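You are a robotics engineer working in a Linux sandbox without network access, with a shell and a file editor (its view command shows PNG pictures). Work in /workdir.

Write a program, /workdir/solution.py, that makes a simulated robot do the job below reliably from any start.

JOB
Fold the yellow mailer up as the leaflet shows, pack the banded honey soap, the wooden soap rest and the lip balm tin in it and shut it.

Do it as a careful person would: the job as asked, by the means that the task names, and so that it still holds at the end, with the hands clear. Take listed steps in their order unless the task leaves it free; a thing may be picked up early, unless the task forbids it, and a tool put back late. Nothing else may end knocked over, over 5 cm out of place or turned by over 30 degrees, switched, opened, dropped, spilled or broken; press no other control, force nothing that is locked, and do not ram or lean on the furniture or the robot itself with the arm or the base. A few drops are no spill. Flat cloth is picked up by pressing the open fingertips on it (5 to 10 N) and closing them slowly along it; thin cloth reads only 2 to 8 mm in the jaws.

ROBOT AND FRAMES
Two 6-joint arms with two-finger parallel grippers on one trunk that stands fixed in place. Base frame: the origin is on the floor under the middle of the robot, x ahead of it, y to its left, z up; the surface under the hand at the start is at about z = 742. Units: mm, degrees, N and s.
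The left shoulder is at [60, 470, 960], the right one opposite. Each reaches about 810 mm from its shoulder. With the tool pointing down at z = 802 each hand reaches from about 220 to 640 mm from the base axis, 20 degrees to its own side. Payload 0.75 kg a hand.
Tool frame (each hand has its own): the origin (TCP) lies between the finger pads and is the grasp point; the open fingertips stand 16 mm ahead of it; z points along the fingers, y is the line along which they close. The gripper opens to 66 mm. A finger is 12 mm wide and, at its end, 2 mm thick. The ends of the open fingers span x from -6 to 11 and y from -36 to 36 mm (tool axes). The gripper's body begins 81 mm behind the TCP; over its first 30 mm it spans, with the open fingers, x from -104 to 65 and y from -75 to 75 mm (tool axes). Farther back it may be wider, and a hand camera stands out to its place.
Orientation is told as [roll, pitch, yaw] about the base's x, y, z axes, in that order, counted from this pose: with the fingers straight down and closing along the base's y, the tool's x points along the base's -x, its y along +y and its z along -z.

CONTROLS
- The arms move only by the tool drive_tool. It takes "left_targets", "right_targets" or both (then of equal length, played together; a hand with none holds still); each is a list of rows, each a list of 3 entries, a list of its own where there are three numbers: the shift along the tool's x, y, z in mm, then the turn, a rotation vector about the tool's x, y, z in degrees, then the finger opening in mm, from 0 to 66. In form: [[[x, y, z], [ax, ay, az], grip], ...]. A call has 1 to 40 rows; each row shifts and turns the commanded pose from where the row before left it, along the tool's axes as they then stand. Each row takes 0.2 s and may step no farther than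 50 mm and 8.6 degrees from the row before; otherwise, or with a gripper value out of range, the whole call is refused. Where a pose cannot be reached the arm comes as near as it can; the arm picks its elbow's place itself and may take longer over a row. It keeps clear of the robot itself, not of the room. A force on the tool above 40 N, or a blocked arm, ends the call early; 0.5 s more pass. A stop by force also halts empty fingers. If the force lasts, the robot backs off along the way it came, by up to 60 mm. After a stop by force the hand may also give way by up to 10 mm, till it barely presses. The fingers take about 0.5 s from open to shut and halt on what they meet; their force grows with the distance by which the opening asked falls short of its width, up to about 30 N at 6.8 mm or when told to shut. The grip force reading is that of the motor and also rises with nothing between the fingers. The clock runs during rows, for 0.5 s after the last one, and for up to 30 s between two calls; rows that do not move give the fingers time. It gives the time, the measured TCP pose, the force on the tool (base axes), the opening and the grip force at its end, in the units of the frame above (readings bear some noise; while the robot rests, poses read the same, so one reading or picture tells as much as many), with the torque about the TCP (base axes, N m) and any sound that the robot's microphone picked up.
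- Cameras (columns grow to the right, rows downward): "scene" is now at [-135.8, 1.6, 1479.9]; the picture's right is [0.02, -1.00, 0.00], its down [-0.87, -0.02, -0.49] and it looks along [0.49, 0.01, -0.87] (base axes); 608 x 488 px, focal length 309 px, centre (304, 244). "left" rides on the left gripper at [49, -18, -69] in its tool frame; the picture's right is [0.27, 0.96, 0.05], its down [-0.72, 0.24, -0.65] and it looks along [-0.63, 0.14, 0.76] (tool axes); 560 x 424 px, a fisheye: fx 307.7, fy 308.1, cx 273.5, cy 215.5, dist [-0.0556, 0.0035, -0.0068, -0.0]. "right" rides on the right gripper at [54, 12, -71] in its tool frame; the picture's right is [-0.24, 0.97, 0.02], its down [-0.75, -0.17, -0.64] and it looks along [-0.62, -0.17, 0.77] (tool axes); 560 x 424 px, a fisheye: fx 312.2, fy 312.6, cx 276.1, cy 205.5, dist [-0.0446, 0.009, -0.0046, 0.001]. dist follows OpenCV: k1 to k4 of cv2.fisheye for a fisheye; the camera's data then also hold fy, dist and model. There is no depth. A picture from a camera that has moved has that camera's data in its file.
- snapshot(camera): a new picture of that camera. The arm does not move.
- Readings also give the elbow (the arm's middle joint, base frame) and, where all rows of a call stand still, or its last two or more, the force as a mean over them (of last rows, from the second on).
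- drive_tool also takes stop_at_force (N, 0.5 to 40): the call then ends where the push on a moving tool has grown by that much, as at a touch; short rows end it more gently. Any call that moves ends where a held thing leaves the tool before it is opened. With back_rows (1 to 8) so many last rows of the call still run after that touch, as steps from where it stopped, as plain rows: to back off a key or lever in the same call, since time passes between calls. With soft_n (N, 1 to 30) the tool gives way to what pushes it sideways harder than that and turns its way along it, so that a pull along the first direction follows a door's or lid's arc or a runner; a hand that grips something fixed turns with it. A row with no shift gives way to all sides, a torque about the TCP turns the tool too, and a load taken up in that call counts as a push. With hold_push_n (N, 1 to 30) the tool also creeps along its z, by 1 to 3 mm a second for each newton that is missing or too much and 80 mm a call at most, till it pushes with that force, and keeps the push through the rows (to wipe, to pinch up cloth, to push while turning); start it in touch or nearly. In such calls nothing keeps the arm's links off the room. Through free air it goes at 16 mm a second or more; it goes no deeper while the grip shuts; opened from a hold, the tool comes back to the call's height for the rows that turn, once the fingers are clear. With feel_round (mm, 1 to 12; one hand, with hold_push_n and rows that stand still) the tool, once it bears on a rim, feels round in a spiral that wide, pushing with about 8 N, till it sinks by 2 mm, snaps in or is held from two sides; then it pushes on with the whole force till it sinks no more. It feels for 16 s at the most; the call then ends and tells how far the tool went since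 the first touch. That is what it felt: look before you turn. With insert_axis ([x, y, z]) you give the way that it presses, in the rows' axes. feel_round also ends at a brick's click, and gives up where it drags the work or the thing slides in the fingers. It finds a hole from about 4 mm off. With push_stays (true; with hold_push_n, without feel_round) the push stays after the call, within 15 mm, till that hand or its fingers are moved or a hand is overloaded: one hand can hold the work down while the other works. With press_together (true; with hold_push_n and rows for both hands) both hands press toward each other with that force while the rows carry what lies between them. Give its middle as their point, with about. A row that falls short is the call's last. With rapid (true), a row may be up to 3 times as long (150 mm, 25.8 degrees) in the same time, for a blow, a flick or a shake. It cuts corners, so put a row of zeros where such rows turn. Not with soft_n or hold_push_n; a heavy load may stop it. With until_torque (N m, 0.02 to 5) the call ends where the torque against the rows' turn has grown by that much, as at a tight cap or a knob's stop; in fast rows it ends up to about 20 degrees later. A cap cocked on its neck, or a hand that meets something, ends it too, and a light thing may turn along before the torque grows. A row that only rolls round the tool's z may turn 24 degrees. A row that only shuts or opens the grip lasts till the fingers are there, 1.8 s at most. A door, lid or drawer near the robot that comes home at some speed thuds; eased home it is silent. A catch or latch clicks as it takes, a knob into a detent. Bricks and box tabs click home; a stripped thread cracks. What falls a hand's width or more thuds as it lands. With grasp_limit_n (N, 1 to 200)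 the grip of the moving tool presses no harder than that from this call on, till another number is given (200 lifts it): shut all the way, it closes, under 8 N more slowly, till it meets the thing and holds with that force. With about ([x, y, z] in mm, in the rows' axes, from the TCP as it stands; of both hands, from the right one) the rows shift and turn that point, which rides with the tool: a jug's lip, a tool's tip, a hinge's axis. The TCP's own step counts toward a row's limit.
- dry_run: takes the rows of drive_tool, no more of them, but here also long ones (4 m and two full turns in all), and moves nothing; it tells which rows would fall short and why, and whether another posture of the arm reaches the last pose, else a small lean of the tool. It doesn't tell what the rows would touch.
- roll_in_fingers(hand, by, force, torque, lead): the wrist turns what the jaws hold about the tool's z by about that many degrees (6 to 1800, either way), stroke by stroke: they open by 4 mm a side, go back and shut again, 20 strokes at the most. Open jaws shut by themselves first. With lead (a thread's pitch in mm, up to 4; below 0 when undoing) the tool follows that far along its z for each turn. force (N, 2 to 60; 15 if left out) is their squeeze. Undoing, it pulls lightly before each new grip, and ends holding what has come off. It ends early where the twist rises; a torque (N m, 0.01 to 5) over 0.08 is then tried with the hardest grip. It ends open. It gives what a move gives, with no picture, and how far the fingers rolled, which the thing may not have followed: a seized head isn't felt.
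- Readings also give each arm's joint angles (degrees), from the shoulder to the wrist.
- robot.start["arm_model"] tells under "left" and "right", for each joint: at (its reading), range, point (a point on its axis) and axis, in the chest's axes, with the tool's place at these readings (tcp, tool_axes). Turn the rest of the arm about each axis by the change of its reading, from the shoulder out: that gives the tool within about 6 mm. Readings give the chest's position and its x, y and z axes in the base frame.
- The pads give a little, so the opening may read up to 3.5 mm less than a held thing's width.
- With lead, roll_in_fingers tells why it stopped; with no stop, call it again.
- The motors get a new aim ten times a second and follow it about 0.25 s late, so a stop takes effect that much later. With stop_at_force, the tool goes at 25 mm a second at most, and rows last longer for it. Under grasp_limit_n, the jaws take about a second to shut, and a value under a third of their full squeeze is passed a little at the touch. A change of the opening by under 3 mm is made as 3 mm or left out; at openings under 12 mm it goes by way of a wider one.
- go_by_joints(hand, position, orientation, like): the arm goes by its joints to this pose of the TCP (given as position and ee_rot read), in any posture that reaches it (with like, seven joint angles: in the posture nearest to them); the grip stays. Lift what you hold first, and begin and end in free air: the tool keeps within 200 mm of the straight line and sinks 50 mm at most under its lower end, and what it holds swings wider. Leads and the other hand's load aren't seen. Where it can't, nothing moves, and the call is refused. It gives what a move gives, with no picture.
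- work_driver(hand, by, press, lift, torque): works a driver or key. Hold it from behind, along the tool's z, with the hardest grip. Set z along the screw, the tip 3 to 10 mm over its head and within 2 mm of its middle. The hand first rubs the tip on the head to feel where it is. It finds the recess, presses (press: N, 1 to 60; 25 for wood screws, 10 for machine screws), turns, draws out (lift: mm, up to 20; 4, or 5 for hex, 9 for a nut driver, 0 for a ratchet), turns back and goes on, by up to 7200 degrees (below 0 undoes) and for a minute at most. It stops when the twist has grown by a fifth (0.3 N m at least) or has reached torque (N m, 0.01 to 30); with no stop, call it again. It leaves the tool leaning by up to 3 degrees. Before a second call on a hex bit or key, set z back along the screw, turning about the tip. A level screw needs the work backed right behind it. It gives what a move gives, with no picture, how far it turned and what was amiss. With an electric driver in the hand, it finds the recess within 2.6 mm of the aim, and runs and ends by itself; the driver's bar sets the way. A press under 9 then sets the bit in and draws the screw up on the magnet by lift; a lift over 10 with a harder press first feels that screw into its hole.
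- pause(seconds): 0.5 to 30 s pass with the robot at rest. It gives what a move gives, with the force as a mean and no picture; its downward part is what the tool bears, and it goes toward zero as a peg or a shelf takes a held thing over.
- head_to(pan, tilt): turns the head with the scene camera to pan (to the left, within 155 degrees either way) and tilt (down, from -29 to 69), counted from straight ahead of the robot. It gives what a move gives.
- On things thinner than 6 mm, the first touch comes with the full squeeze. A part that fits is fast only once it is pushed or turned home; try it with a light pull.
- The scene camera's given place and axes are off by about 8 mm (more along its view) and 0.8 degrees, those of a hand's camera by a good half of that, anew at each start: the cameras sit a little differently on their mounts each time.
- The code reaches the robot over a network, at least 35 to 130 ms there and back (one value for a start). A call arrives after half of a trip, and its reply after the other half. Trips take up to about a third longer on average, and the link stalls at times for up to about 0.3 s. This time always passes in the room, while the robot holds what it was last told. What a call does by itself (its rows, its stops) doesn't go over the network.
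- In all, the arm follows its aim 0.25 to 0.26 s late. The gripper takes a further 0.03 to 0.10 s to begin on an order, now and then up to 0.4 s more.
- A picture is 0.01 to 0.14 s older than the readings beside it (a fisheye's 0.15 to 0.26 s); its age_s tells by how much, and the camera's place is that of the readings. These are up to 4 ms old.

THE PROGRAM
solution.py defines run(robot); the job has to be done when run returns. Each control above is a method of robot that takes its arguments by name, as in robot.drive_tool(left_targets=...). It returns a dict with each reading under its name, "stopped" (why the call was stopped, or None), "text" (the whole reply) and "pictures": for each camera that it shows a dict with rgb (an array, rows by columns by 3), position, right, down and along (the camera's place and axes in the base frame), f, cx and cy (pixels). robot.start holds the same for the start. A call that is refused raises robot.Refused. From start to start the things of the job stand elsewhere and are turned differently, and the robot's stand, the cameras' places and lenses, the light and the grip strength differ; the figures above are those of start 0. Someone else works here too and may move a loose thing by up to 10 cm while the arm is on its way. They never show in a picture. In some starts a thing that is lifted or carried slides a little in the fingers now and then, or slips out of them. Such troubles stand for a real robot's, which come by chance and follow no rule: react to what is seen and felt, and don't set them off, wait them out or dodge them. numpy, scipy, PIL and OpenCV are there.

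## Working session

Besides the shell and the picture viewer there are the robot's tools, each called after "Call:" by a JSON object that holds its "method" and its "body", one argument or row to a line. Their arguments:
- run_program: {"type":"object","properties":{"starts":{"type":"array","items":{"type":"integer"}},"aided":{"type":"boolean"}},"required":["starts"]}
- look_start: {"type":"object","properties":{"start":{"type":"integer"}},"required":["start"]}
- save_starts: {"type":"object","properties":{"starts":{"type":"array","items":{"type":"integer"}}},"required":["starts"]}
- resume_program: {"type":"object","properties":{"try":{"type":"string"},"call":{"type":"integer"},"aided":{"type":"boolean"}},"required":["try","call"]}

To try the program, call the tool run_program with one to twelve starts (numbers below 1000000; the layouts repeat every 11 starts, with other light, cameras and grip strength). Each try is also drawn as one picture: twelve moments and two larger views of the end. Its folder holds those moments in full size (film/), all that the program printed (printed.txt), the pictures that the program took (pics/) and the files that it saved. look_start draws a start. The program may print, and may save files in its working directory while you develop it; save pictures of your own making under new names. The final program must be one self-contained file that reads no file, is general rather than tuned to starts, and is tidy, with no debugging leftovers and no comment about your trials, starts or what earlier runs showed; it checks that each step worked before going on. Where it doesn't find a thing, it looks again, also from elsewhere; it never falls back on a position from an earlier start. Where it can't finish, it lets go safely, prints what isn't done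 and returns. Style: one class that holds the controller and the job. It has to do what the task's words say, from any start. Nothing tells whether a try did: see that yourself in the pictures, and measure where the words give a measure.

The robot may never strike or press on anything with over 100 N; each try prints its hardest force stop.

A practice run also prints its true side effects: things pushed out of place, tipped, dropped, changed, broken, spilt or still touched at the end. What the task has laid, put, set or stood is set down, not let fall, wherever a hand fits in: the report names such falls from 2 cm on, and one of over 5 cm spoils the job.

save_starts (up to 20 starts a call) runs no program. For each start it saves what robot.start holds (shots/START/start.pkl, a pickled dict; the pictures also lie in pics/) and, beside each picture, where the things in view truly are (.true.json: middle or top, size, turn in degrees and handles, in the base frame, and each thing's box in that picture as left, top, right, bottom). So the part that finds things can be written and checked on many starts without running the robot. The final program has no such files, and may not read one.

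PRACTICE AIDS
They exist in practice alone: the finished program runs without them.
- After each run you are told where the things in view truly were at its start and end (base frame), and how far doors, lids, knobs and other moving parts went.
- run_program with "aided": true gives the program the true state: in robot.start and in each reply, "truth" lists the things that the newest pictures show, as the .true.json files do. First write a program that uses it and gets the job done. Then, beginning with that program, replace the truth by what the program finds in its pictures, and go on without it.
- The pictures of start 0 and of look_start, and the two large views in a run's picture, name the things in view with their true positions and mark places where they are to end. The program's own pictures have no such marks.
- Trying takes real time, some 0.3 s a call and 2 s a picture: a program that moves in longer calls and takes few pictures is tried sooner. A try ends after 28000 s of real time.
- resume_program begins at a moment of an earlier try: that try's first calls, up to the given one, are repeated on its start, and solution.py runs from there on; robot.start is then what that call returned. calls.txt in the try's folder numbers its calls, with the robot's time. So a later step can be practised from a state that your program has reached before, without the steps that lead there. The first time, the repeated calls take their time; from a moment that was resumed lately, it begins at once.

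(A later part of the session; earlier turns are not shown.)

```bash
cd /workdir && cat src/cc_box.py src/d_see.py
```

```text
    # ------------------------------------------------------------------ the mailer's shape

    @staticmethod
    def cut(size):
        """The measures of the blank that follow from the mailer's length, width and height."""
        length, width, height = size
        return dict(a=width / 2, b=length / 2, h=height, ear=0.44 * width + 2, lid=width - 4, lid_b=length / 2 - 12.4,
                    wing=0.86 * height, tuck=0.9 * height, tuck_b=length / 2 - 16, top=7.0, inner=height - 2.7)

    def pattern(self):
        """Each panel of the flat blank: its parent, a point of its crease, the way out from there, its corners."""
        c = self.cut(self.size)
        a, b, h, ear, lid, lid_b, wing, tuck_b = (c[k] for k in ("a", "b", "h", "ear", "lid", "lid_b", "wing", "tuck_b"))
        wall, top = a + h, b + h + c["top"]
        end = wall + lid + c["tuck"]

        def whole(half, mirror):
            return np.vstack([half, np.array(half[::-1]) * mirror])
        panels = {
            "base": (None, (0, 0), (1, 0), whole([(-a, b), (a, b)], (1, -1))),
            "front wall": ("base", (-a, 0), (-1, 0), whole([(-wall, b - 3), (-a, b - 3)], (1, -1))),
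            "back wall": ("base", (a, 0), (1, 0), whole([(a, b - 3), (wall, b - 3)], (1, -1))),
            "lid": ("back wall", (wall, 0), (1, 0), whole([(wall, lid_b), (wall + lid, lid_b)], (1, -1))),
            "tuck flap": ("lid", (wall + lid, 0), (1, 0), whole(
                [(wall + lid, tuck_b), (end - 20, tuck_b), (end - 6, tuck_b - 6), (end, tuck_b - 20)], (1, -1)))}
        back_ear = np.array([(a + 2.5, 0), (a + 2.5, ear - 4), (a + 6, ear), (a + 0.68 * h, ear),
                             (wall - 3.5, ear / 2), (wall - 1.7, 0)]) + (0, b - 3)
        sided = {
            "front ear": ("front wall", b - 3, back_ear * (-1, 1)),
            "back ear": ("back wall", b - 3, back_ear),
            "outer wall": ("base", b, whole([(a + 1.4, b), (a + 1.4, b + h)], (-1, 1))),
            "wall top": ("{} outer wall", b + h, whole([(a - 2.5, b + h), (a - 2.5, top)], (-1, 1))),
            "inner wall": ("{} wall top", top, whole([(a - 2.5, top), (a - 5.3, top + c["inner"])], (-1, 1))),
            "lid wing": ("lid", lid_b, np.array([(2, 0), (7, 0.36 * wing), (0.17 * lid, 0.6 * wing), (0.45 * lid, wing),
                                                 (0.79 * lid, wing), (lid - 6.4, 0)]) + (wall, lid_b))}
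        for side, sign in SIDE.items():
            for part, (parent, crease, corners) in sided.items():
                panels[f"{side} {part}"] = parent.format(side), (0, sign * crease), (0, sign), corners * (1, sign)
        return panels

    def make_model(self):
        """Points round each panel of the blank, with the edge's direction and outward normal, and the panels' bounds."""
        pattern, rows = self.pattern(), []
        bounds = np.zeros((len(pattern), 8, 3))
        for panel, (_, _, _, corners) in enumerate(pattern.values()):
            for k, (start, end) in enumerate(zip(corners, np.roll(corners, -1, 0))):
                along, length = unit(end - start), np.linalg.norm(end - start)
                out = along[::-1] * (1, -1)
                out *= np.sign(out @ (start - corners.mean(0)))
                bounds[panel, k] = *out, -out @ start
                count = int(length / 11) + 1
                rows += [(panel, share and length / count, *(start + share * (end - start)), *along, *out)
                         for share in np.r_[0, (np.arange(count) + 0.5) / count]]
        rows = np.array(rows)
        return dict(pattern=pattern, bounds=bounds, panel=rows[:, 0].astype(int), length=rows[:, 1], flat=rows[:, 2:].reshape(-1, 3, 2))

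    def state(self):
        return np.r_[self.origin[:2], self.yaw, [self.folds[name] for name in CREASES]]

    def frames(self, state):
        """Each panel's axes and shift in the base frame. state holds x, y, yaw and the creases' angles."""
        folds = dict(zip(CREASES, state[3:]), base=0.0)
        frames = {None: (turn(2, state[2]), np.r_[state[:2], self.origin[2] + CARD / 2])}
        for name, (parent, point, out, _) in self.model["pattern"].items():
            axes, shift = frames[parent]
            swung = axes @ (turn(1, -out[0] * folds[name]) if out[0] else turn(0, out[1] * folds[name]))
            frames[name] = swung, shift + (axes - swung)[:, :2] @ point
        del frames[None]
        return [np.array(part) for part in zip(*frames.values())]

    def outline(self, frames):
        """The model's points, the edges' directions and outward normals and the panels' normals, in the base frame."""
        axes, shift = (part[self.model["panel"]] for part in frames)
        points, along, out = np.einsum("nij,nkj->kni", axes[:, :, :2], self.model["flat"])
        return points + shift, along, out, axes[:, :, 2]

    def first_hit(self, frames, eye, rays):
        """How far each ray runs before it meets a panel."""
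        axes, shift = frames
        start, way = np.einsum("pi,pij->pj", eye - shift, axes), rays @ axes
        far = -start[:, 2:] / (way[..., 2] + 1e-9)
        spots = start[:, None, :2] + far[..., None] * way[..., :2]
        bounds = self.model["bounds"]
        inside = (spots @ bounds[..., :2].transpose(0, 2, 1) + bounds[:, None, :, 2] < 1).all(2)
        return np.where(inside & (far > 0), far, np.inf).min(0)
    # ------------------------------------------------------------------ cameras

    def look(self, camera):
        """A new picture, with the arms' angles and with how yellow each pixel is."""
        return self.prepare(camera, self.robot.snapshot(camera=camera)["pictures"][camera])

    def prepare(self, camera, picture):
        view = dict(picture, camera=camera, joints={h: self.read_joints(h) for h in HANDS},
                    opening={h: self.reading[h + "_grip_width"] for h in HANDS})
        left, _, right = np.linalg.svd(np.stack([view["right"], view["down"], view["along"]], 1))
        place, axes = np.array(view["position"], float), left @ right
        if camera != "scene":
            position, tool = self.read_pose(camera)
            place, axes = tool.T @ (place - position), tool.T @ axes
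        view["seat"] = place, axes
        view["colour"] = colour = self.balanced(view)
        red, green, blue = cv2.split(cv2.GaussianBlur(colour, (0, 0), 1.0))
        view["yellow"] = colour[..., 0] - colour[..., 2]
        view["card"] = (red - blue > 0.22 * (red + blue + 20)) & (green - blue > 0.4 * (red - blue))
        view["mat"] = (green > 1.12 * red) & (green > 0.45 * MAT[1]) & ~view["card"]
        view["clear"] = view["mat"] | ((green > 0.8 * MAT[1]) & ~view["card"])
        view["shade"] = np.log(np.maximum(cv2.GaussianBlur(colour[..., 0] + view["yellow"], (0, 0), 0.6), 0) + 20)
        return view

    def balanced(self, view):
        """The picture with the camera's brightness and colour cast taken out, going by the table's mat."""
        x, y = np.meshgrid(np.arange(220, 620, 8.0), np.arange(-420, 560, 8.0))
        pixels = self.project(view, np.stack([x, y, np.full_like(x, self.origin[2])], -1))
        table = cv2.remap(view["rgb"], pixels.astype(np.float32), None, cv2.INTER_LINEAR).reshape(-1, 3).astype(float)
        table = table[(table[:, 2] > 0.62 * table[:, :2].max(1)) & (table[:, 1] > 25)]
        if len(table) < 50:
            return view["rgb"].astype(np.float32)
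        mat = np.median(table[table[:, 1] >= 0.62 * np.percentile(table[:, 1], 80)], 0)
        return (view["rgb"] * (MAT / np.maximum(mat, 1))).astype(np.float32)

    def camera_pose(self, view):
        camera = view["camera"]
        place = view["seat"][0] + self.mount[camera][:3]
        axes = from_rotvec(self.mount[camera][3:]) @ view["seat"][1]
        if camera == "scene":
            return place, axes
        position, tool = self.forward(camera, view["joints"][camera] + self.zero[camera])
        return position + tool @ place, tool @ axes

    def project(self, view, points, pose=None):
        place, axes = pose or self.camera_pose(view)
        p = (points - place) @ axes
        if "dist" in view:
            radius = np.hypot(p[..., 0], p[..., 1]) + 1e-9
            angle = np.minimum(np.arctan2(radius, p[..., 2]), 1.4)
            scale = angle * np.polyval(np.r_[view["dist"][::-1], 1], angle ** 2) / radius
        else:
            scale = 1 / np.maximum(p[..., 2], 1)
        return np.stack([view["cx"] + view["f"] * scale * p[..., 0],
                         view["cy"] + view.get("fy", view["f"]) * scale * p[..., 1]], -1)

    def rays(self, view, pixels):
        pixels = np.asarray(pixels, float)
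        x, y = (pixels[..., 0] - view["cx"]) / view["f"], (pixels[..., 1] - view["cy"]) / view.get("fy", view["f"])
        depth = np.ones_like(x)
        if "dist" in view:
            angle = radius = np.hypot(x, y) + 1e-9
            for _ in range(10):
                angle = radius / np.polyval(np.r_[view["dist"][::-1], 1], angle ** 2)
            depth = radius / np.tan(angle)
        return unit(np.stack([x, y, depth], -1)) @ self.camera_pose(view)[1].T

    def on_level(self, view, pixels, height):
        place, rays = self.camera_pose(view)[0], self.rays(view, pixels)
        return place + rays * ((height - place[2]) / np.minimum(rays[..., 2:], -1e-3))

    @staticmethod
    def sample(image, pixels, outside=0.0):
        return map_coordinates(np.asarray(image, np.float32), [pixels[..., 1], pixels[..., 0]], order=1, cval=outside)

    # ------------------------------------------------------------------ the flat blank

    def rim(self, size):
        """Points along the straight stretches of the flat blank's outline, and their outward normals."""
        c = self.cut(size)
        a, b, h = c["a"], c["b"], c["h"]
        wall, ear, wing = a + h, b - 3 + c["ear"], c["lid_b"] + c["wing"]
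        lid, inner = wall + c["lid"], b + h + c["top"] + c["inner"]
        tuck = lid + c["tuck"]
        stretches = [
            (-wall, 14, -wall, b - 8, 12), (1.7 - wall, b - 3, 3.3 - wall, ear - 29, 3),
            (4.3 - wall, ear - 26, 17 - wall, ear - 2, 3), (20 - wall, ear, -a - 9, ear, 5),
            (2.6 - a, b + h + 4, 5.2 - a, inner - 3, 8), (-0.3 * a, inner, 0.3 * a, inner, 6),
            (a - 5.2, inner - 3, a - 2.6, b + h + 4, 8), (a + 9, ear, wall - 20, ear, 5),
            (wall - 17, ear - 2, wall - 4.3, ear - 26, 3), (wall + 0.92 * a, wing, lid - 27, wing, 5),
            (lid - 23, wing - 2, lid - 6.4, b - 10, 7), (lid + 3, c["tuck_b"], tuck - 24, c["tuck_b"], 4),
            (tuck, c["tuck_b"] - 24, tuck, 0, 10)]
        points, normals = [], []
        for u0, v0, u1, v1, count in stretches:
            share = (np.arange(count)[:, None] + 0.5) / count
            points.append([u0, v0, CARD] + share * [u1 - u0, v1 - v0, 0])
            normals.append(np.tile(unit([v0 - v1, u1 - u0, 0]), (count, 1)))
        points, normals = np.vstack(points), np.vstack(normals)
        return np.vstack([points, points * [1, -1, 1]]), np.vstack([normals, normals * [1, -1, 1]])

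    def match_rim(self, view, reach, pose=None):
        """Seeks the step from card to mat across each point of the outline, up to reach pixels away."""
        points, normals = self.rim(self.size)
        pixels = self.project(view, self.in_room(points), pose)
        along = unit(self.project(view, self.in_room(points + np.cross(normals, UP)), pose) - pixels)
        out = np.stack([-along[:, 1], along[:, 0]], 1)
        out *= np.sign(((self.project(view, self.in_room(points + normals), pose) - pixels) * out).sum(1))[:, None]
        return (*self.seek_step(view, pixels, out, reach, "mat"), out)

    def seek_step(self, view, pixels, out, reach, beyond):
        """Seeks where the card ends along each line through these pixels. Gives which were found, and where."""
        offsets = np.arange(-reach - 6, reach + 6.01, 0.5)
        line = pixels[:, None] + offsets[None, :, None] * out[:, None]
        yellow = self.sample(view["yellow"], line)
        drop = (yellow[:, 10:-14] - yellow[:, 14:-10]) * (
            (self.sample(view[beyond], line)[:, 24:] > 0.5) & (self.sample(view["card"], line)[:, 5:-19] > 0.5))
        best, index = drop.argmax(1), np.arange(len(pixels))
        found = (drop[index, best] > 15) & (best > 0) & (best < drop.shape[1] - 1)
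        flank = yellow[index[:, None], best[:, None] + np.arange(6, 19)]
        shift = (((flank - flank[:, -1:]) / np.maximum(flank[:, :1] - flank[:, -1:], 1)).sum(1) - 6.5) / 2
        return found, pixels + out * (offsets[best + 12] + np.clip(shift, -2, 2))[:, None]

    def rim_errors(self, view, match, points, pose=None):
        found, pixels, out = match
        return ((self.project(view, points[found], pose) - pixels[found]) * out[found]).sum(1)

    def find_blank(self, view):
        """Finds the flat blank in the scene picture. Gives the share of its outline that was seen."""
        x, y = np.meshgrid(np.arange(-100, 1000, 4.0), np.arange(-700, 700, 4.0), indexing="ij")
        pixels = self.project(view, np.stack([x, y, np.full_like(x, self.origin[2])], -1))
        card = self.sample(view["card"], pixels) - self.sample(view["mat"], pixels)
        points, normals = self.rim(self.size)
        best = -np.inf
        for yaw in range(-180, 180, 4):
            pattern = np.zeros((161, 161), np.float32)
            for depth in (-30, -20, -10, 10, 20):
                cells = np.round((points + depth * normals) @ turn(2, yaw).T / 4).astype(int) + 80
                np.add.at(pattern, (cells[:, 0], cells[:, 1]), -np.sign(depth))
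            _, score, _, (column, row) = cv2.minMaxLoc(cv2.matchTemplate(card, pattern, cv2.TM_CCORR))
            if score > best:
                best, self.yaw = score, float(yaw)
                self.origin = np.array([x[row + 80, 0], y[0, column + 80], self.origin[2]])
        usual = self.size.copy()
        for reach in (10, 6, 4, 2):
            match = self.match_rim(view, reach)

            def errors(p):
                self.origin, self.yaw, self.size = np.r_[p[:2], self.origin[2]], p[2], p[3:]
                return np.r_[self.rim_errors(view, match, self.in_room(self.rim(self.size)[0])), (p[3:] - usual) / 20]
            errors(least_squares(errors, np.r_[self.origin[:2], self.yaw, self.size], loss="soft_l1", f_scale=reach / 6).x)
        return match[0].mean()

    def align_camera(self, view):
        """The pose of a hand's camera from the blank's outline alone, or None."""
        place, axes = self.camera_pose(view)
        points, normals = self.rim(self.size)
        inside = self.in_room(np.vstack([points - 4 * normals, points - 12 * normals]))
        outside = self.in_room(np.vstack([points + 4 * normals, points + 12 * normals]))
        card, mat = (np.pad(view[k], 100) for k in ("card", "mat"))
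        shifts = np.stack(np.meshgrid(np.arange(-60, 61, 4), np.arange(-60, 61, 4)), -1).reshape(-1, 1, 2)
        guesses = []
        for roll in range(-8, 9, 2):
            pose = place, axes @ turn(2, roll)
            hits = True
            for image, where in ((card, inside), (mat, outside)):
                cells = np.clip(np.round(self.project(view, where, pose)).astype(int) + shifts + 100, 0,
                                np.array(card.shape[::-1]) - 1)
                hits = hits & image[cells[..., 1], cells[..., 0]]
            score = hits.sum(1)
            dx, dy = np.degrees(shifts[score.argmax(), 0] / view["f"])
            guesses.append((score.max(), to_rotvec(turn(2, roll) @ from_rotvec([dy, -dx, 0]))))
        results, rim = [], self.in_room(points)

        def posed(p):
            return place + p[:3], axes @ from_rotvec(p[3:])
        for _, swing in sorted(guesses, key=lambda g: -g[0])[:3]:
            p = np.r_[np.zeros(3), swing]
            for reach in (20, 12, 6, 3):
                match = self.match_rim(view, reach, posed(p))
                p = least_squares(lambda p: np.r_[self.rim_errors(view, match, rim, posed(p)), p[:3] / 20, p[3:] / 8],
                                  p, loss="cauchy", f_scale=reach / 5, max_nfev=12).x
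            results.append(((np.abs(self.rim_errors(view, match, rim, posed(p))) < 1).sum(), posed(p)))
        agreed, pose = max(results, key=lambda r: r[0])
        return pose if agreed >= 35 else None

    def adjust(self, views, matches):
        """Fits the blank, the joints' zeros and the cameras' seats to all pictures of the outline."""
        cameras = HANDS + ("scene",)
        spread = np.r_[[1.0, 0.6, 0.6, 3, 3, 3] * 2, [5, 5, 5, 0.4, 0.4, 0.4] * 2, [8, 8, 10, 0.8, 0.8, 0.8]]

        def errors(p):
            self.origin, self.yaw, self.size = p[:3], p[3], p[4:7]
            self.zero = dict(zip(HANDS, p[7:19].reshape(2, 6)))
            self.mount = dict(zip(cameras, p[19:].reshape(3, 6)))
            rim = self.in_room(self.rim(self.size)[0])
            seen = np.concatenate([self.rim_errors(v, m, rim) for v, m in zip(views, matches)])
            felt = [self.lowest(hand, q) - self.origin[2] - CARD for hand, q in self.touches]
            return np.r_[np.sign(seen) * np.sqrt(2 * np.sqrt(1 + seen ** 2) - 2), 6 * np.array(felt), 1.5 * p[7:] / spread]
        start = np.concatenate([self.origin, [self.yaw], self.size] + [self.zero[h] for h in HANDS]
                               + [self.mount[c] for c in cameras])
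        return np.median(np.abs(errors(least_squares(errors, start, x_scale="jac", max_nfev=30).x)))

    def turn_head(self, gaze):
        self.robot.head_to(pan=gaze[0], tilt=gaze[1])
        self.dwell(0.5)

    def overview(self):
        """Finds the flat blank with the head's camera, the hands out of the way."""
        self.park()
        for self.gaze in GAZES:
            self.turn_head(self.gaze)
            scene = self.look("scene")
            if self.find_blank(scene) > 0.5:
                return scene
        raise Unfinished("the flat mailer was not found")

    def views_of_blank(self, hand):
        """Pictures of the blank from several postures of an arm, each with the outline that was found in it."""
        stands = [((-20, 110, 200), (-10, -10, -90)), ((30, 190, 90), (0, 35, -90)), ((90, 70, 110), (5, 5, -170)),
                  ((-60, 90, 110), (25, 0, -40)), ((-50, 80, 130), (-15, 25, 0)), ((0, 20, 140), (0, 15, 75)),
                  ((-45, 265, 165), (5, 25, -75))]
        for offset, attitude in stands:
            tip, axes = self.origin + np.array(offset) * [1, SIDE[hand], 1], self.attitude(hand, *attitude)
            tip[0] = np.clip(tip[0], 300, 470)
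            while self.stretch(hand, tip, axes) > 580:
                tip[1] += 5 * SIDE[hand]
            self.move(hand, dict(tip=tip, axes=axes, grip=66, wait=2), step=40, free=True)
            view = self.look(hand)
            pose = self.align_camera(view)
            if pose:
                yield view, self.match_rim(view, 2, pose)
        self.move(hand, self.parked(hand), step=40, free=True)

    def survey(self):
        """Measures the blank and, from pictures of it, how far each arm and camera is from its readings."""
        for _ in range(3):
            scene = self.overview()
            seen = [list(self.views_of_blank(hand)) for hand in HANDS]
            match = self.match_rim(scene, 2)
            unmoved = self.match_rim(self.look("scene"), 2)[0].sum() > 0.85 * match[0].sum()
            if unmoved and min(map(len, seen)) >= 4:
                views, matches = zip((scene, match), *seen[0], *seen[1])
                self.adjust(views, matches)
                if self.adjust(views, [self.match_rim(v, 4) for v in views]) < 1:
                    self.model = self.make_model()
                    return
        raise Unfinished("the blank could not be measured")
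```

```bash
cd /workdir && cat src/e_locate.py src/ee_things.py src/f_fold.py src/g_ears.py
```

```text
    # ------------------------------------------------------------------ the mailer as it is folded

    def edges(self, view, frames):
        """The panels' edges in a picture: which face bounds each, its pixel and outward normal, whether it shows and stands free."""
        pose = self.camera_pose(view)
        points, along, out, normal = self.outline(frames)
        rays, far = unit(points - pose[0]), np.linalg.norm(points - pose[0], axis=1)
        across = unit(np.cross(along, rays))
        across *= np.sign((across * out).sum(1) + 1e-9)[:, None]
        face = np.sign((across * normal).sum(1))[:, None] * CARD / 2
        pixels = self.project(view, points + face * normal, pose)
        outward = unit(self.project(view, points + face * normal + across, pose) - pixels)
        shows = (self.first_hit(frames, pose[0], rays) > far - 4) & (self.model["length"] > 0)
        free = shows & np.isinf(self.first_hit(frames, pose[0], unit(points + 4 * across - pose[0])))
        return face, pixels, outward, shows, free

    def cover(self, views, state):
        """How much card, less background, the mailer would cover in the pictures, in square mm."""
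        points, total = self.outline(self.frames(state))[0], 0.0
        for view in views:
            canvas = np.zeros(view["card"].shape, np.uint8)
            pixels = np.round(8 * self.project(view, points, view["pose"])).astype(np.int32)
            for corners in np.split(pixels, np.flatnonzero(np.diff(self.model["panel"])) + 1):
                cv2.fillPoly(canvas, [corners], 1, shift=3)
            covered = canvas.view(bool)
            total += view["scale"] ** 2 * (np.count_nonzero(covered & view["card"]) - np.count_nonzero(covered & view["clear"]))
        return total

    def on_lines(self, views, state):
        """How well the edges within the outline lie on the dull lines of the cut card and on changes of shade, in mm of edge."""
        frames, total = self.frames(state), 0.0
        points = self.outline(frames)[0]
        for view in views:
            _, _, outward, shows, _ = self.edges(view, frames)
            pixels, step = self.project(view, points[shows], view["pose"]), outward[shows] * (1 + 2 / view["scale"])
            inner, middle, outer = (self.sample(view["shade"], pixels + k * step) for k in (-1, 0, 1))
            contrast = (inner + outer) / 2 - middle + 0.3 * np.abs(inner - outer)
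            within = self.sample(view["card"], pixels - 1.5 * step) * self.sample(view["card"], pixels + 1.5 * step)
            total += self.model["length"][shows] @ (within * (np.tanh(np.maximum(contrast, 0) / 0.3) - 0.2))
        return total

    def scan(self, views, state, name, angles, weight):
        """The state with this crease at the best of these angles."""
        mask = np.arange(len(state)) == 3 + CREASES.index(name)
        return max((np.where(mask, angle, state) for angle in angles),
                   key=lambda s: self.on_lines(views, s) + (weight and weight * self.cover(views, s)))

    def match_edges(self, view, state, reach):
        """Seeks the step from card to background across the edges that stand free, up to reach pixels away."""
        face, pixels, outward, _, free = self.edges(view, self.frames(state))
        found, pixels = self.seek_step(view, pixels, outward, reach, "clear")
        return face, free.sum(), (found & free, pixels, outward)

    def fit(self, views, state, loose):
        """Fits the mailer's place and its loose creases to the free edges. Also gives the share of them that agree."""
        index, first = [0, 1, 2] + [3 + CREASES.index(name) for name in loose], state
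        state = state.copy()

        def misses(p):
            state[index] = p
            points, _, _, normal = self.outline(self.frames(state))
            return np.concatenate([self.rim_errors(view, match, points + face * normal, view["pose"])
                                   for view, (face, _, match) in zip(views, matches)])
        for reach in (10, 6, 4):
            matches = [self.match_edges(view, state, round(reach / view["scale"]) + 1) for view in views]
            left = misses(least_squares(lambda p: np.r_[misses(p), (p - first[index]) / 8], state[index],
                                        loss="cauchy", f_scale=reach / 5, max_nfev=8).x)
        return state, np.count_nonzero(np.abs(left) < 2) / max(sum(free for _, free, _ in matches), 1)

    def search(self, views, state, loose):
        """Climbs to the state that covers the card best."""
        moves = np.eye(len(state))[[0, 1, 2] + [3 + CREASES.index(name) for name in loose if name in ("back wall", "lid")]]
        moves[2] /= 3
        best = self.cover(views, state)
        for size in (24, 12, 6, 3):
            for _ in range(12):
                before = best
                for move in np.vstack([moves, -moves]) * size:
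                    score = self.cover(views, state + move)
                    if score > best + 30:
                        best, state = score, state + move
                if best == before:
                    break
        return state

    def interpret(self, views, worked):
        """Takes the mailer's place and folds from pictures. The creases that were worked on may stand at any angle."""
        for view in views:
            view["pose"] = self.camera_pose(view)
            view["scale"] = np.linalg.norm(view["pose"][0] - self.origin) / view["f"]
        loose = [name for name in CREASES if name in self.loose or name in worked]
        state = self.search(views, self.state(), loose)
        state = self.fit(views, state, [name for name in loose if name in CREASES[:3]])[0]
        for name in worked:
            state = self.scan(views, state, name, np.arange(-60 if "ear" in name else 0, 92 if "wall" in name else 112, 5), 0.1)
        state, agreed = self.fit(views, state, loose)
        if "front wall" in worked and state[3] > 82:
            state = self.scan(views, state, "front wall", np.arange(81, 97), 0)
        self.origin, self.yaw, self.folds = np.r_[state[:2], self.origin[2]], state[2], dict(zip(CREASES, state[3:]))
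        return agreed

    def locate(self, *hands, worked=()):
        """Looks where the mailer is and how it is folded, with the head's camera and those of these hands."""
        views, before = [self.look(camera) for camera in ("scene",) + hands], self.origin
        self.agreed = self.interpret(views, worked)
        if self.agreed < 0.6 or np.linalg.norm(self.origin - before) > 12:
            self.agreed = self.interpret(views, worked)
        return views[0]

    # ------------------------------------------------------------------ finding the things

    @staticmethod
    def looks(name, cell, yaw, scale):
        """How a thing stands out from the mat from above, in red, blue and brightness, and the area that counts."""
        length, width, _ = np.array(THINGS[name]) * scale
        x, y = np.mgrid[-64:64.1:cell, -64:64.1:cell]
        along, across = np.abs(x * cos(yaw) + y * sin(yaw)), np.abs(y * cos(yaw) - x * sin(yaw))
        outside = np.hypot(x, y) - 0.47 * width if name == TIN else np.maximum(along - length / 2, across - width / 2)
        white, honey, wood = (0.25, 0.1, 0.3), (0.35, -0.5, 0.17), (0.5, 0.0, -0.35)
        tint = np.where((along < 0.26 * length)[..., None], white, honey) if name == SOAP else white if name == TIN else wood
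        picture, area = np.clip(0.5 - outside / (cell + 2), 0, 1)[..., None] * tint, outside < 7 + 3 * cell
        picture = (picture - picture[area].mean(0)) * area[..., None]
        return picture / np.linalg.norm(picture), area.astype(float)

    def match_thing(self, name, view, low, high, cell, yaws, scales):
        """The best match for a thing between two corners on the table."""
        x, y = np.mgrid[low[0]:high[0]:cell, low[1]:high[1]:cell]
        pixels = self.project(view, np.stack([x, y, np.full_like(x, self.origin[2] + THINGS[name][2])], -1))
        red, green, blue = cv2.split(np.log(8 + cv2.GaussianBlur(cv2.remap(
            view["colour"], pixels.astype(np.float32), None, cv2.INTER_LINEAR, borderValue=MAT.tolist()), (0, 0), 0.6 + 1.4 / cell)))
        layers = [np.clip(red - green, -0.4, 0.5), np.maximum(blue - green, -0.9), np.maximum(green, 3.8) / 2]
        grey = np.log(8 + np.median(view["colour"][np.abs(view["colour"][..., 1] - 38) < 25], 0))
        own = {SOAP: (blue - green < -0.25) | (green > 5), REST: (red - green > grey[0] - grey[1] + 0.1) & (blue - green > -0.5),
               TIN: (green > 4.85) & (blue - green > -0.2)}[name].astype(np.float32)
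        best = dict(score=-1.0)
        for yaw in yaws:
            for scale in scales:
                picture, area = self.looks(name, cell, yaw, scale)
                spread = cv2.filter2D(sum(layer ** 2 for layer in layers), -1, area) - sum(
                    cv2.filter2D(layer, -1, area) ** 2 for layer in layers) / area.sum()
                scores = sum(cv2.filter2D(layer, -1, picture[..., k]) for k, layer in enumerate(layers)) / np.sqrt(spread + 0.002 * area.sum())
                scores *= np.minimum(cv2.filter2D(own, -1, area) / (0.25 * area.sum()), 1)
                spot = np.unravel_index(scores.argmax(), scores.shape)
                if scores[spot] > best["score"]:
                    best = dict(name=name, score=scores[spot], place=np.array([x[spot], y[spot]]), yaw=yaw, size=np.array(THINGS[name]) * scale)
        return best

    def spot(self, name, view, low=(210, -620), high=(720, 680)):
        return self.match_thing(name, view, low, high, 4.0, [0] if name == TIN else range(0, 180, 15), [1])

    def find(self, name):
        """Seeks a thing on the table, with the head turned several ways and then with the hands' cameras."""
        self.park()
        thing = self.spot(name, self.look("scene"))
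        if thing["score"] < 0.53:
            self.aside(*HANDS)
            sightings = [thing] + [self.spot(name, self.look(hand)) for hand in HANDS]
            for gaze in GAZES[1:] + (self.gaze,):
                self.turn_head(gaze)
                sightings.append(self.spot(name, self.look("scene")))
            thing = max(sightings, key=lambda sighting: sighting["score"])
        return thing if thing["score"] > 0.45 else None

    def pinpoint(self, hand, thing):
        """The thing's exact place and turn, from the camera of the hand above it."""
        name, view = thing["name"], self.look(hand)
        thing = self.spot(name, view, thing["place"] - 150, thing["place"] + 150)
        yaws = [0] if name == TIN else thing["yaw"] + np.arange(-10, 10.1, 2.5)
        return self.match_thing(name, view, thing["place"] - 76, thing["place"] + 76, 1.0, yaws, np.linspace(0.92, 1.1, 5))


    # ------------------------------------------------------------------ holding and shifting the mailer

    def feel_card(self, *hands):
        """Lowers shut fingers till they rest on the flat card, and notes where they touch."""
        for _ in range(12):
            free = [h for h in hands if self.miss(h)[2] < 4]
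            if not free:
                self.touches += [(h, self.read_joints(h)) for h in hands]
                return
            self.move_both({h: [dict(tip=self.aimed(h)[0] - 5 * UP)] for h in free})
        raise Unfinished("the table was not felt")

    def touch_blank(self):
        """Sets both hands' fingertips on the flat blank, one at each side. Gives the spots, in the mailer's frame."""
        c = self.cut(self.size)

        def spot(hand):
            side_wall, back_ear = (self.in_room((u, (c["b"] + v) * SIDE[hand], 0)) for u, v in ((15, c["h"] / 2), (c["a"] + c["h"] / 2, 12)))
            return side_wall if side_wall[0] > 275 else back_ear
        self.move_both({h: [dict(tip=spot(h) + z * UP, axes=self.attitude(h, 0, 0, 0), grip=0, step=step)
                            for z, step in ((100, 40), (14 if self.touches else 32, 15))] for h in HANDS}, free=True)
        self.feel_card(*HANDS)
        return {h: self.in_mailer(self.tip(h)[0]) for h in HANDS}

    def drag_blank(self):
        """Drags the flat blank to its place, square to the robot."""
        spots = self.touch_blank()
        paths = {h: [dict(tip=self.in_room(spots[h]), push=-7 * UP, step=4, wait=2)] for h in HANDS}
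        start, start_yaw = self.origin, self.yaw
        count = int(max(np.linalg.norm(self.home - start[:2]) + 2.3 * abs(start_yaw), 30) / 6)
        for share in np.arange(1, count + 1) / count:
            self.origin, self.yaw = start + share * np.r_[self.home - start[:2], 0], start_yaw * (1 - share)
            for hand, path in paths.items():
                tip = self.in_room(spots[hand])
                path.append(dict(tip=tip, axes=self.attitude(hand, 0, 0, 0), push=3.5 * unit(tip - path[-1]["tip"]) - 7 * UP))
        self.move_both(paths)
        self.let_go(*HANDS)

    def hold(self, hand, u, v, attitude, force, via=(0, 0, 100)):
        """Presses the card on the table with the fingertips."""
        self.move(hand, self.at(hand, np.add((u, v, 0), via), attitude, grip=0, step=40),
                  self.at(hand, (u + via[0], v, 16), attitude, step=15), self.at(hand, (u, v, 14), attitude, step=8), free=True)
        self.move(hand, self.at(hand, (u, v, CARD + 1), attitude, step=4), dict(push=-force * UP, wait=1))

    def let_go(self, *hands, rise=80.0, out=0.0):
        """Takes the push away and lifts the hands."""
        self.move_both({h: [dict(tip=self.tip(h)[0], wait=1), dict(tip=self.tip(h)[0] + 8 * UP, step=4),
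                            dict(tip=self.tip(h)[0] + (0, out * SIDE[h], rise), step=20)] for h in hands})

    def expect_card(self, hand, layers=1):
        if self.reading[hand + "_grip_width"] < CARD * layers - 2.2:
            raise Hindered(f"the card is not in the {hand} hand's jaws")

    def lift_edge(self, hand, edge, out, force, radius, angle):
        """Lifts an edge of the flat blank with the pad of one finger pressed against it, so far that it stays off the table."""
        edge, out = np.array([*edge, 0.0]), np.array([*out, 0.0])

        def at(away, up, **more):
            return self.at(hand, edge + away * out + up * UP, *(((6, 0, -90), -33) if out[0] else ((0, 4, 0), 33)), **more)
        self.move(hand, at(8, 80, grip=66, step=40), at(8, 12, step=15), free=True)
        self.move(hand, at(8, -1, step=4), *[at(-2, -1, push=-share * force * out, step=3) for share in (0.4, 0.7, 1)])
        self.move(hand, at(-2, 3, push=-force * out, step=2),
                  *[at(radius * (cos(t) - 1) - 2, radius * sin(t), push=200 / radius * cos(t) * UP - force * cos(t) * out)
                    for t in np.linspace(0, angle, 5)[1:]], step=6)
        self.move(hand, at(12, radius * sin(angle) + 5, step=8))

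    # ------------------------------------------------------------------ front and back wall

    def on_wall(self, sense, angle, radius, v):
        """A point on the outer face of the front (sense -1) or back wall (1), folded by this angle."""
        return np.array([sense * (self.size[1] / 2 + radius * cos(angle) + CARD / 2 * sin(angle)), v,
                         radius * sin(angle) + CARD / 2 * (1 - cos(angle))])

    def raise_back(self):
        """Folds the back wall's crease right over: the base is turned over onto the lid, then the whole is set upright."""
        c = self.cut(self.size)
        a, b, h = c["a"], c["b"], c["h"]
        radius = 2 * a + h
        self.hold("right", a + 0.65 * h, b - 25, (-15, 30, 0), 15)
        self.locate("left")
        self.lift_edge("left", (-a - h, -25), (-1, 0), 5, radius, 25)

        def against(t, force, off=0.0):
            ahead, inward, v, down, grip = (np.interp(t, (30, 90), ends) for ends in ((12, 2), (4, 38), (-25, 50), (14, 28), (66, 20)))
            return self.at("left", (a - radius * cos(t) + 3 - off, v, radius * sin(t) - down), (ahead, inward, -90), -grip / 2,
                           grip=grip, push=(force, 0, 0))

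        def pinched(tilt, wall, shift, force, v=50, inward=38, **more):
            point = (a + shift - 2 * a * cos(tilt) - (h - 30) * cos(wall), v, 2 * a * sin(tilt) + (h - 30) * sin(wall) + 2)
            return self.at("left", point, (0, inward, -90, wall - 90), push=-force * UP, **more)
        self.move("left", against(7, 0, 16), against(4.5, 0, 16), step=12)
        self.move("left", *[against(t, 4) for t in (4.5, 4.5, 10, 20, 30)], *[against(t, 2) for t in range(40, 91, 10)], step=8)
        self.move("left", pinched(92, 92, 0, 0, grip=8, wait=1), dict(grip=0, wait=2), dict(push=-4 * UP))
        self.expect_card("left")
        self.move("right", dict(push=0 * UP, wait=1), self.at("right", (a + h, b, 30), (-5, 35, 0), step=10),
                  self.at("right", (a + h, b + 130, 150), (-5, 20, -20)))
        self.move("left", pinched(100, 95, 5, 3), pinched(114, 100, 8, 2), pinched(130, 108, -5, 2), pinched(143, 120, -20, 4), step=8)
        self.dwell(9)
        self.move("left", pinched(115, 105, -15, 0), pinched(90, 85, -15, 0), pinched(72, 70, -15, 0), dict(grip=18, wait=1),
                  pinched(72, 70, -15, 0, 25, 0), dict(grip=0, wait=3), step=10)
        self.move("left", pinched(80, 52, -30, 0, 25, 0), pinched(55, 52, 0, 0, 25, 0), step=8)
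        self.move("left", pinched(35, 60, 0, 2, 25, 0), pinched(15, 80, 0, 3, 25, 0), step=8)
        self.move("left", pinched(0, 95, 0, 3, 25, 0), pinched(0, 115, 0, 4, 25, 0), step=8)
        self.move("left", pinched(0, 75, 0, 0, 25, 0), dict(grip=40, wait=1))
        self.let_go("left")

    def raise_front(self):
        c = self.cut(self.size)
        a, b, h = c["a"], c["b"], c["h"]
        self.hold("right", h - a + 8, b - 22, (-3, 38, 25), 12)
        self.locate("left")

        def against(t, force):
            grip, radius, ahead, inward = (np.interp(t, (30, 80), ends) for ends in ((66, 24), (h - 3, h - 10), (12, 20), (0, 15)))
            v = np.interp(t, (60, 120), (54 - b, 68 - b))
            return self.at("left", self.on_wall(-1, t, radius, v) - max(12 * cos(t), 0) * UP, (ahead, inward, -90), -grip / 2, grip=grip,
                           push=force * np.array([sin(max(t, 70)), 0, cos(max(t, 70))]))
        self.move("left", *[self.at("left", (-a - h - 3, 54 - b, z), (12, 0, -90), -33, grip=66) for z in (100, 25)], free=True)
        self.move("left", *[against(t, 3) for t in range(40, 111, 10)], step=5)
        self.move("left", against(125, 4), against(140, 5), against(160, 13), step=5)
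        self.dwell(9)
        self.move("left", *[against(t, 0) for t in (125, 100, 90)], self.at("left", self.on_wall(-1, 65, h, 68 - b), (20, 15, -90), -12), step=8)
        self.let_go(*HANDS)

    # ------------------------------------------------------------------ ears

    def round_ear(self, sense, height, radius, angle):
        """A point on a circle about the crease of a front (sense -1) or back ear (1), this far up its wall."""
        wall = self.folds["back wall" if sense > 0 else "front wall"]
        along, inward = np.array([sense * cos(wall), 0, sin(wall)]), np.array([-sense * sin(wall), 0, cos(wall)])
        corner = np.array([sense * self.size[1] / 2, self.size[0] / 2 - 3 + radius * cos(angle), CARD / 2])
        return corner + height * along + radius * sin(angle) * inward

    def on_front_wall(self, hand, angle, out=0.0, **more):
        """A station with the jaws round the front wall when it stands at this angle."""
        radius = self.size[2] - 26 + out
        point = (-self.size[1] / 2 - radius * cos(angle), self.size[0] / 2 - 50, radius * sin(angle) + CARD / 2)
        return self.at(hand, point, (0, 12, 90, max(angle, 70) - 90), **more)

    def hold_front_wall(self, hand, angle):
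        """Takes the mailer by its front wall, brings it to its place and holds it down, with that wall at this angle."""
        now = self.folds["front wall"]
        self.move(hand, self.on_front_wall(hand, now, 80, grip=44), self.on_front_wall(hand, now, step=15), free=True)
        self.move(hand, dict(grip=0, wait=2), self.on_front_wall(hand, angle), step=4)
        self.expect_card(hand)
        self.folds["front wall"] = angle
        if np.linalg.norm(self.origin[:2] - self.home) > 12 or abs(self.yaw) > 4:
            self.origin, self.yaw = np.r_[self.home, self.origin[2]], 0.0
        self.move(hand, self.on_front_wall(hand, angle), dict(push=-6 * UP, wait=1), step=5)

    def unhand(self, *hands):
        """Opens the jaws round a wall and lifts them off it."""
        self.move_both({h: [dict(push=0 * UP), dict(grip=40, wait=2), dict(tip=self.aimed(h)[0] + 75 * UP, step=15)] for h in hands})

    def fold_front_ear(self, hand):
        """One finger walks the ear round to the inside of the wall, then the jaws pinch it flat."""
        wall = self.round_ear(-1, 25, 28, 180)
        start = self.round_ear(-1, 25, 33, min(self.folds[hand + " front ear"], 45)) - (32, 0, 0)

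        def finger(point, **more):
            grip = np.clip(point[0] - wall[0] + 28, 15, 66)
            return self.at(hand, point, (0, 8, 90), -grip / 2, grip=grip, **more)
        self.move(hand, finger(start + 70 * UP), finger(start, step=15), free=True)
        self.move(hand, *[finger(self.round_ear(-1, 25, 33, t)) for t in range(-10, 151, 20)], step=8)
        self.move(hand, self.at(hand, wall + (3, 0, 0), (0, 8, 90), grip=20), dict(grip=0, wait=3), step=5)
        self.move(hand, finger(wall + (12, 0, 0)), *[finger(self.round_ear(-1, 30, 33, t)) for t in (130, 100, 70, 50)],
                  finger(self.round_ear(-1, 30, 33, 50) + 70 * UP, step=20), step=12)

    def fold_back_ear(self, hand):
        """The shut fingers walk the ear round and press it on the foot of the wall."""
        def finger(t, force=0.0, **more):
            height, *attitude = (np.interp(t, (30, 90, 140), ends) for ends in ((16, 14, 12), (-8, 9, 13), (52, 34, 8), (-90, -135, -165)))
            return self.at(hand, self.round_ear(1, height, 36, t), attitude, grip=0, push=(force, 0, 0), **more)
        start = self.round_ear(1, 20, 40, 0) + (22, 0, 0)
        self.move(hand, *[self.at(hand, start + off, (-12, 52, -90), grip=0) for off in ((0, 45, 70), (0, 30, 12))], free=True)
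        self.move(hand, self.at(hand, start, (-12, 52, -90)), *[finger(t) for t in range(10, 91, 20)], step=8)
        self.move(hand, *[finger(t) for t in range(110, 151, 20)], finger(164, 2.5, wait=2), step=8)
        self.move(hand, *[finger(t) for t in (140, 110, 80, 60)], self.at(hand, self.round_ear(1, 14, 60, 45) + 70 * UP, (0, 35, -90)), step=12)
```

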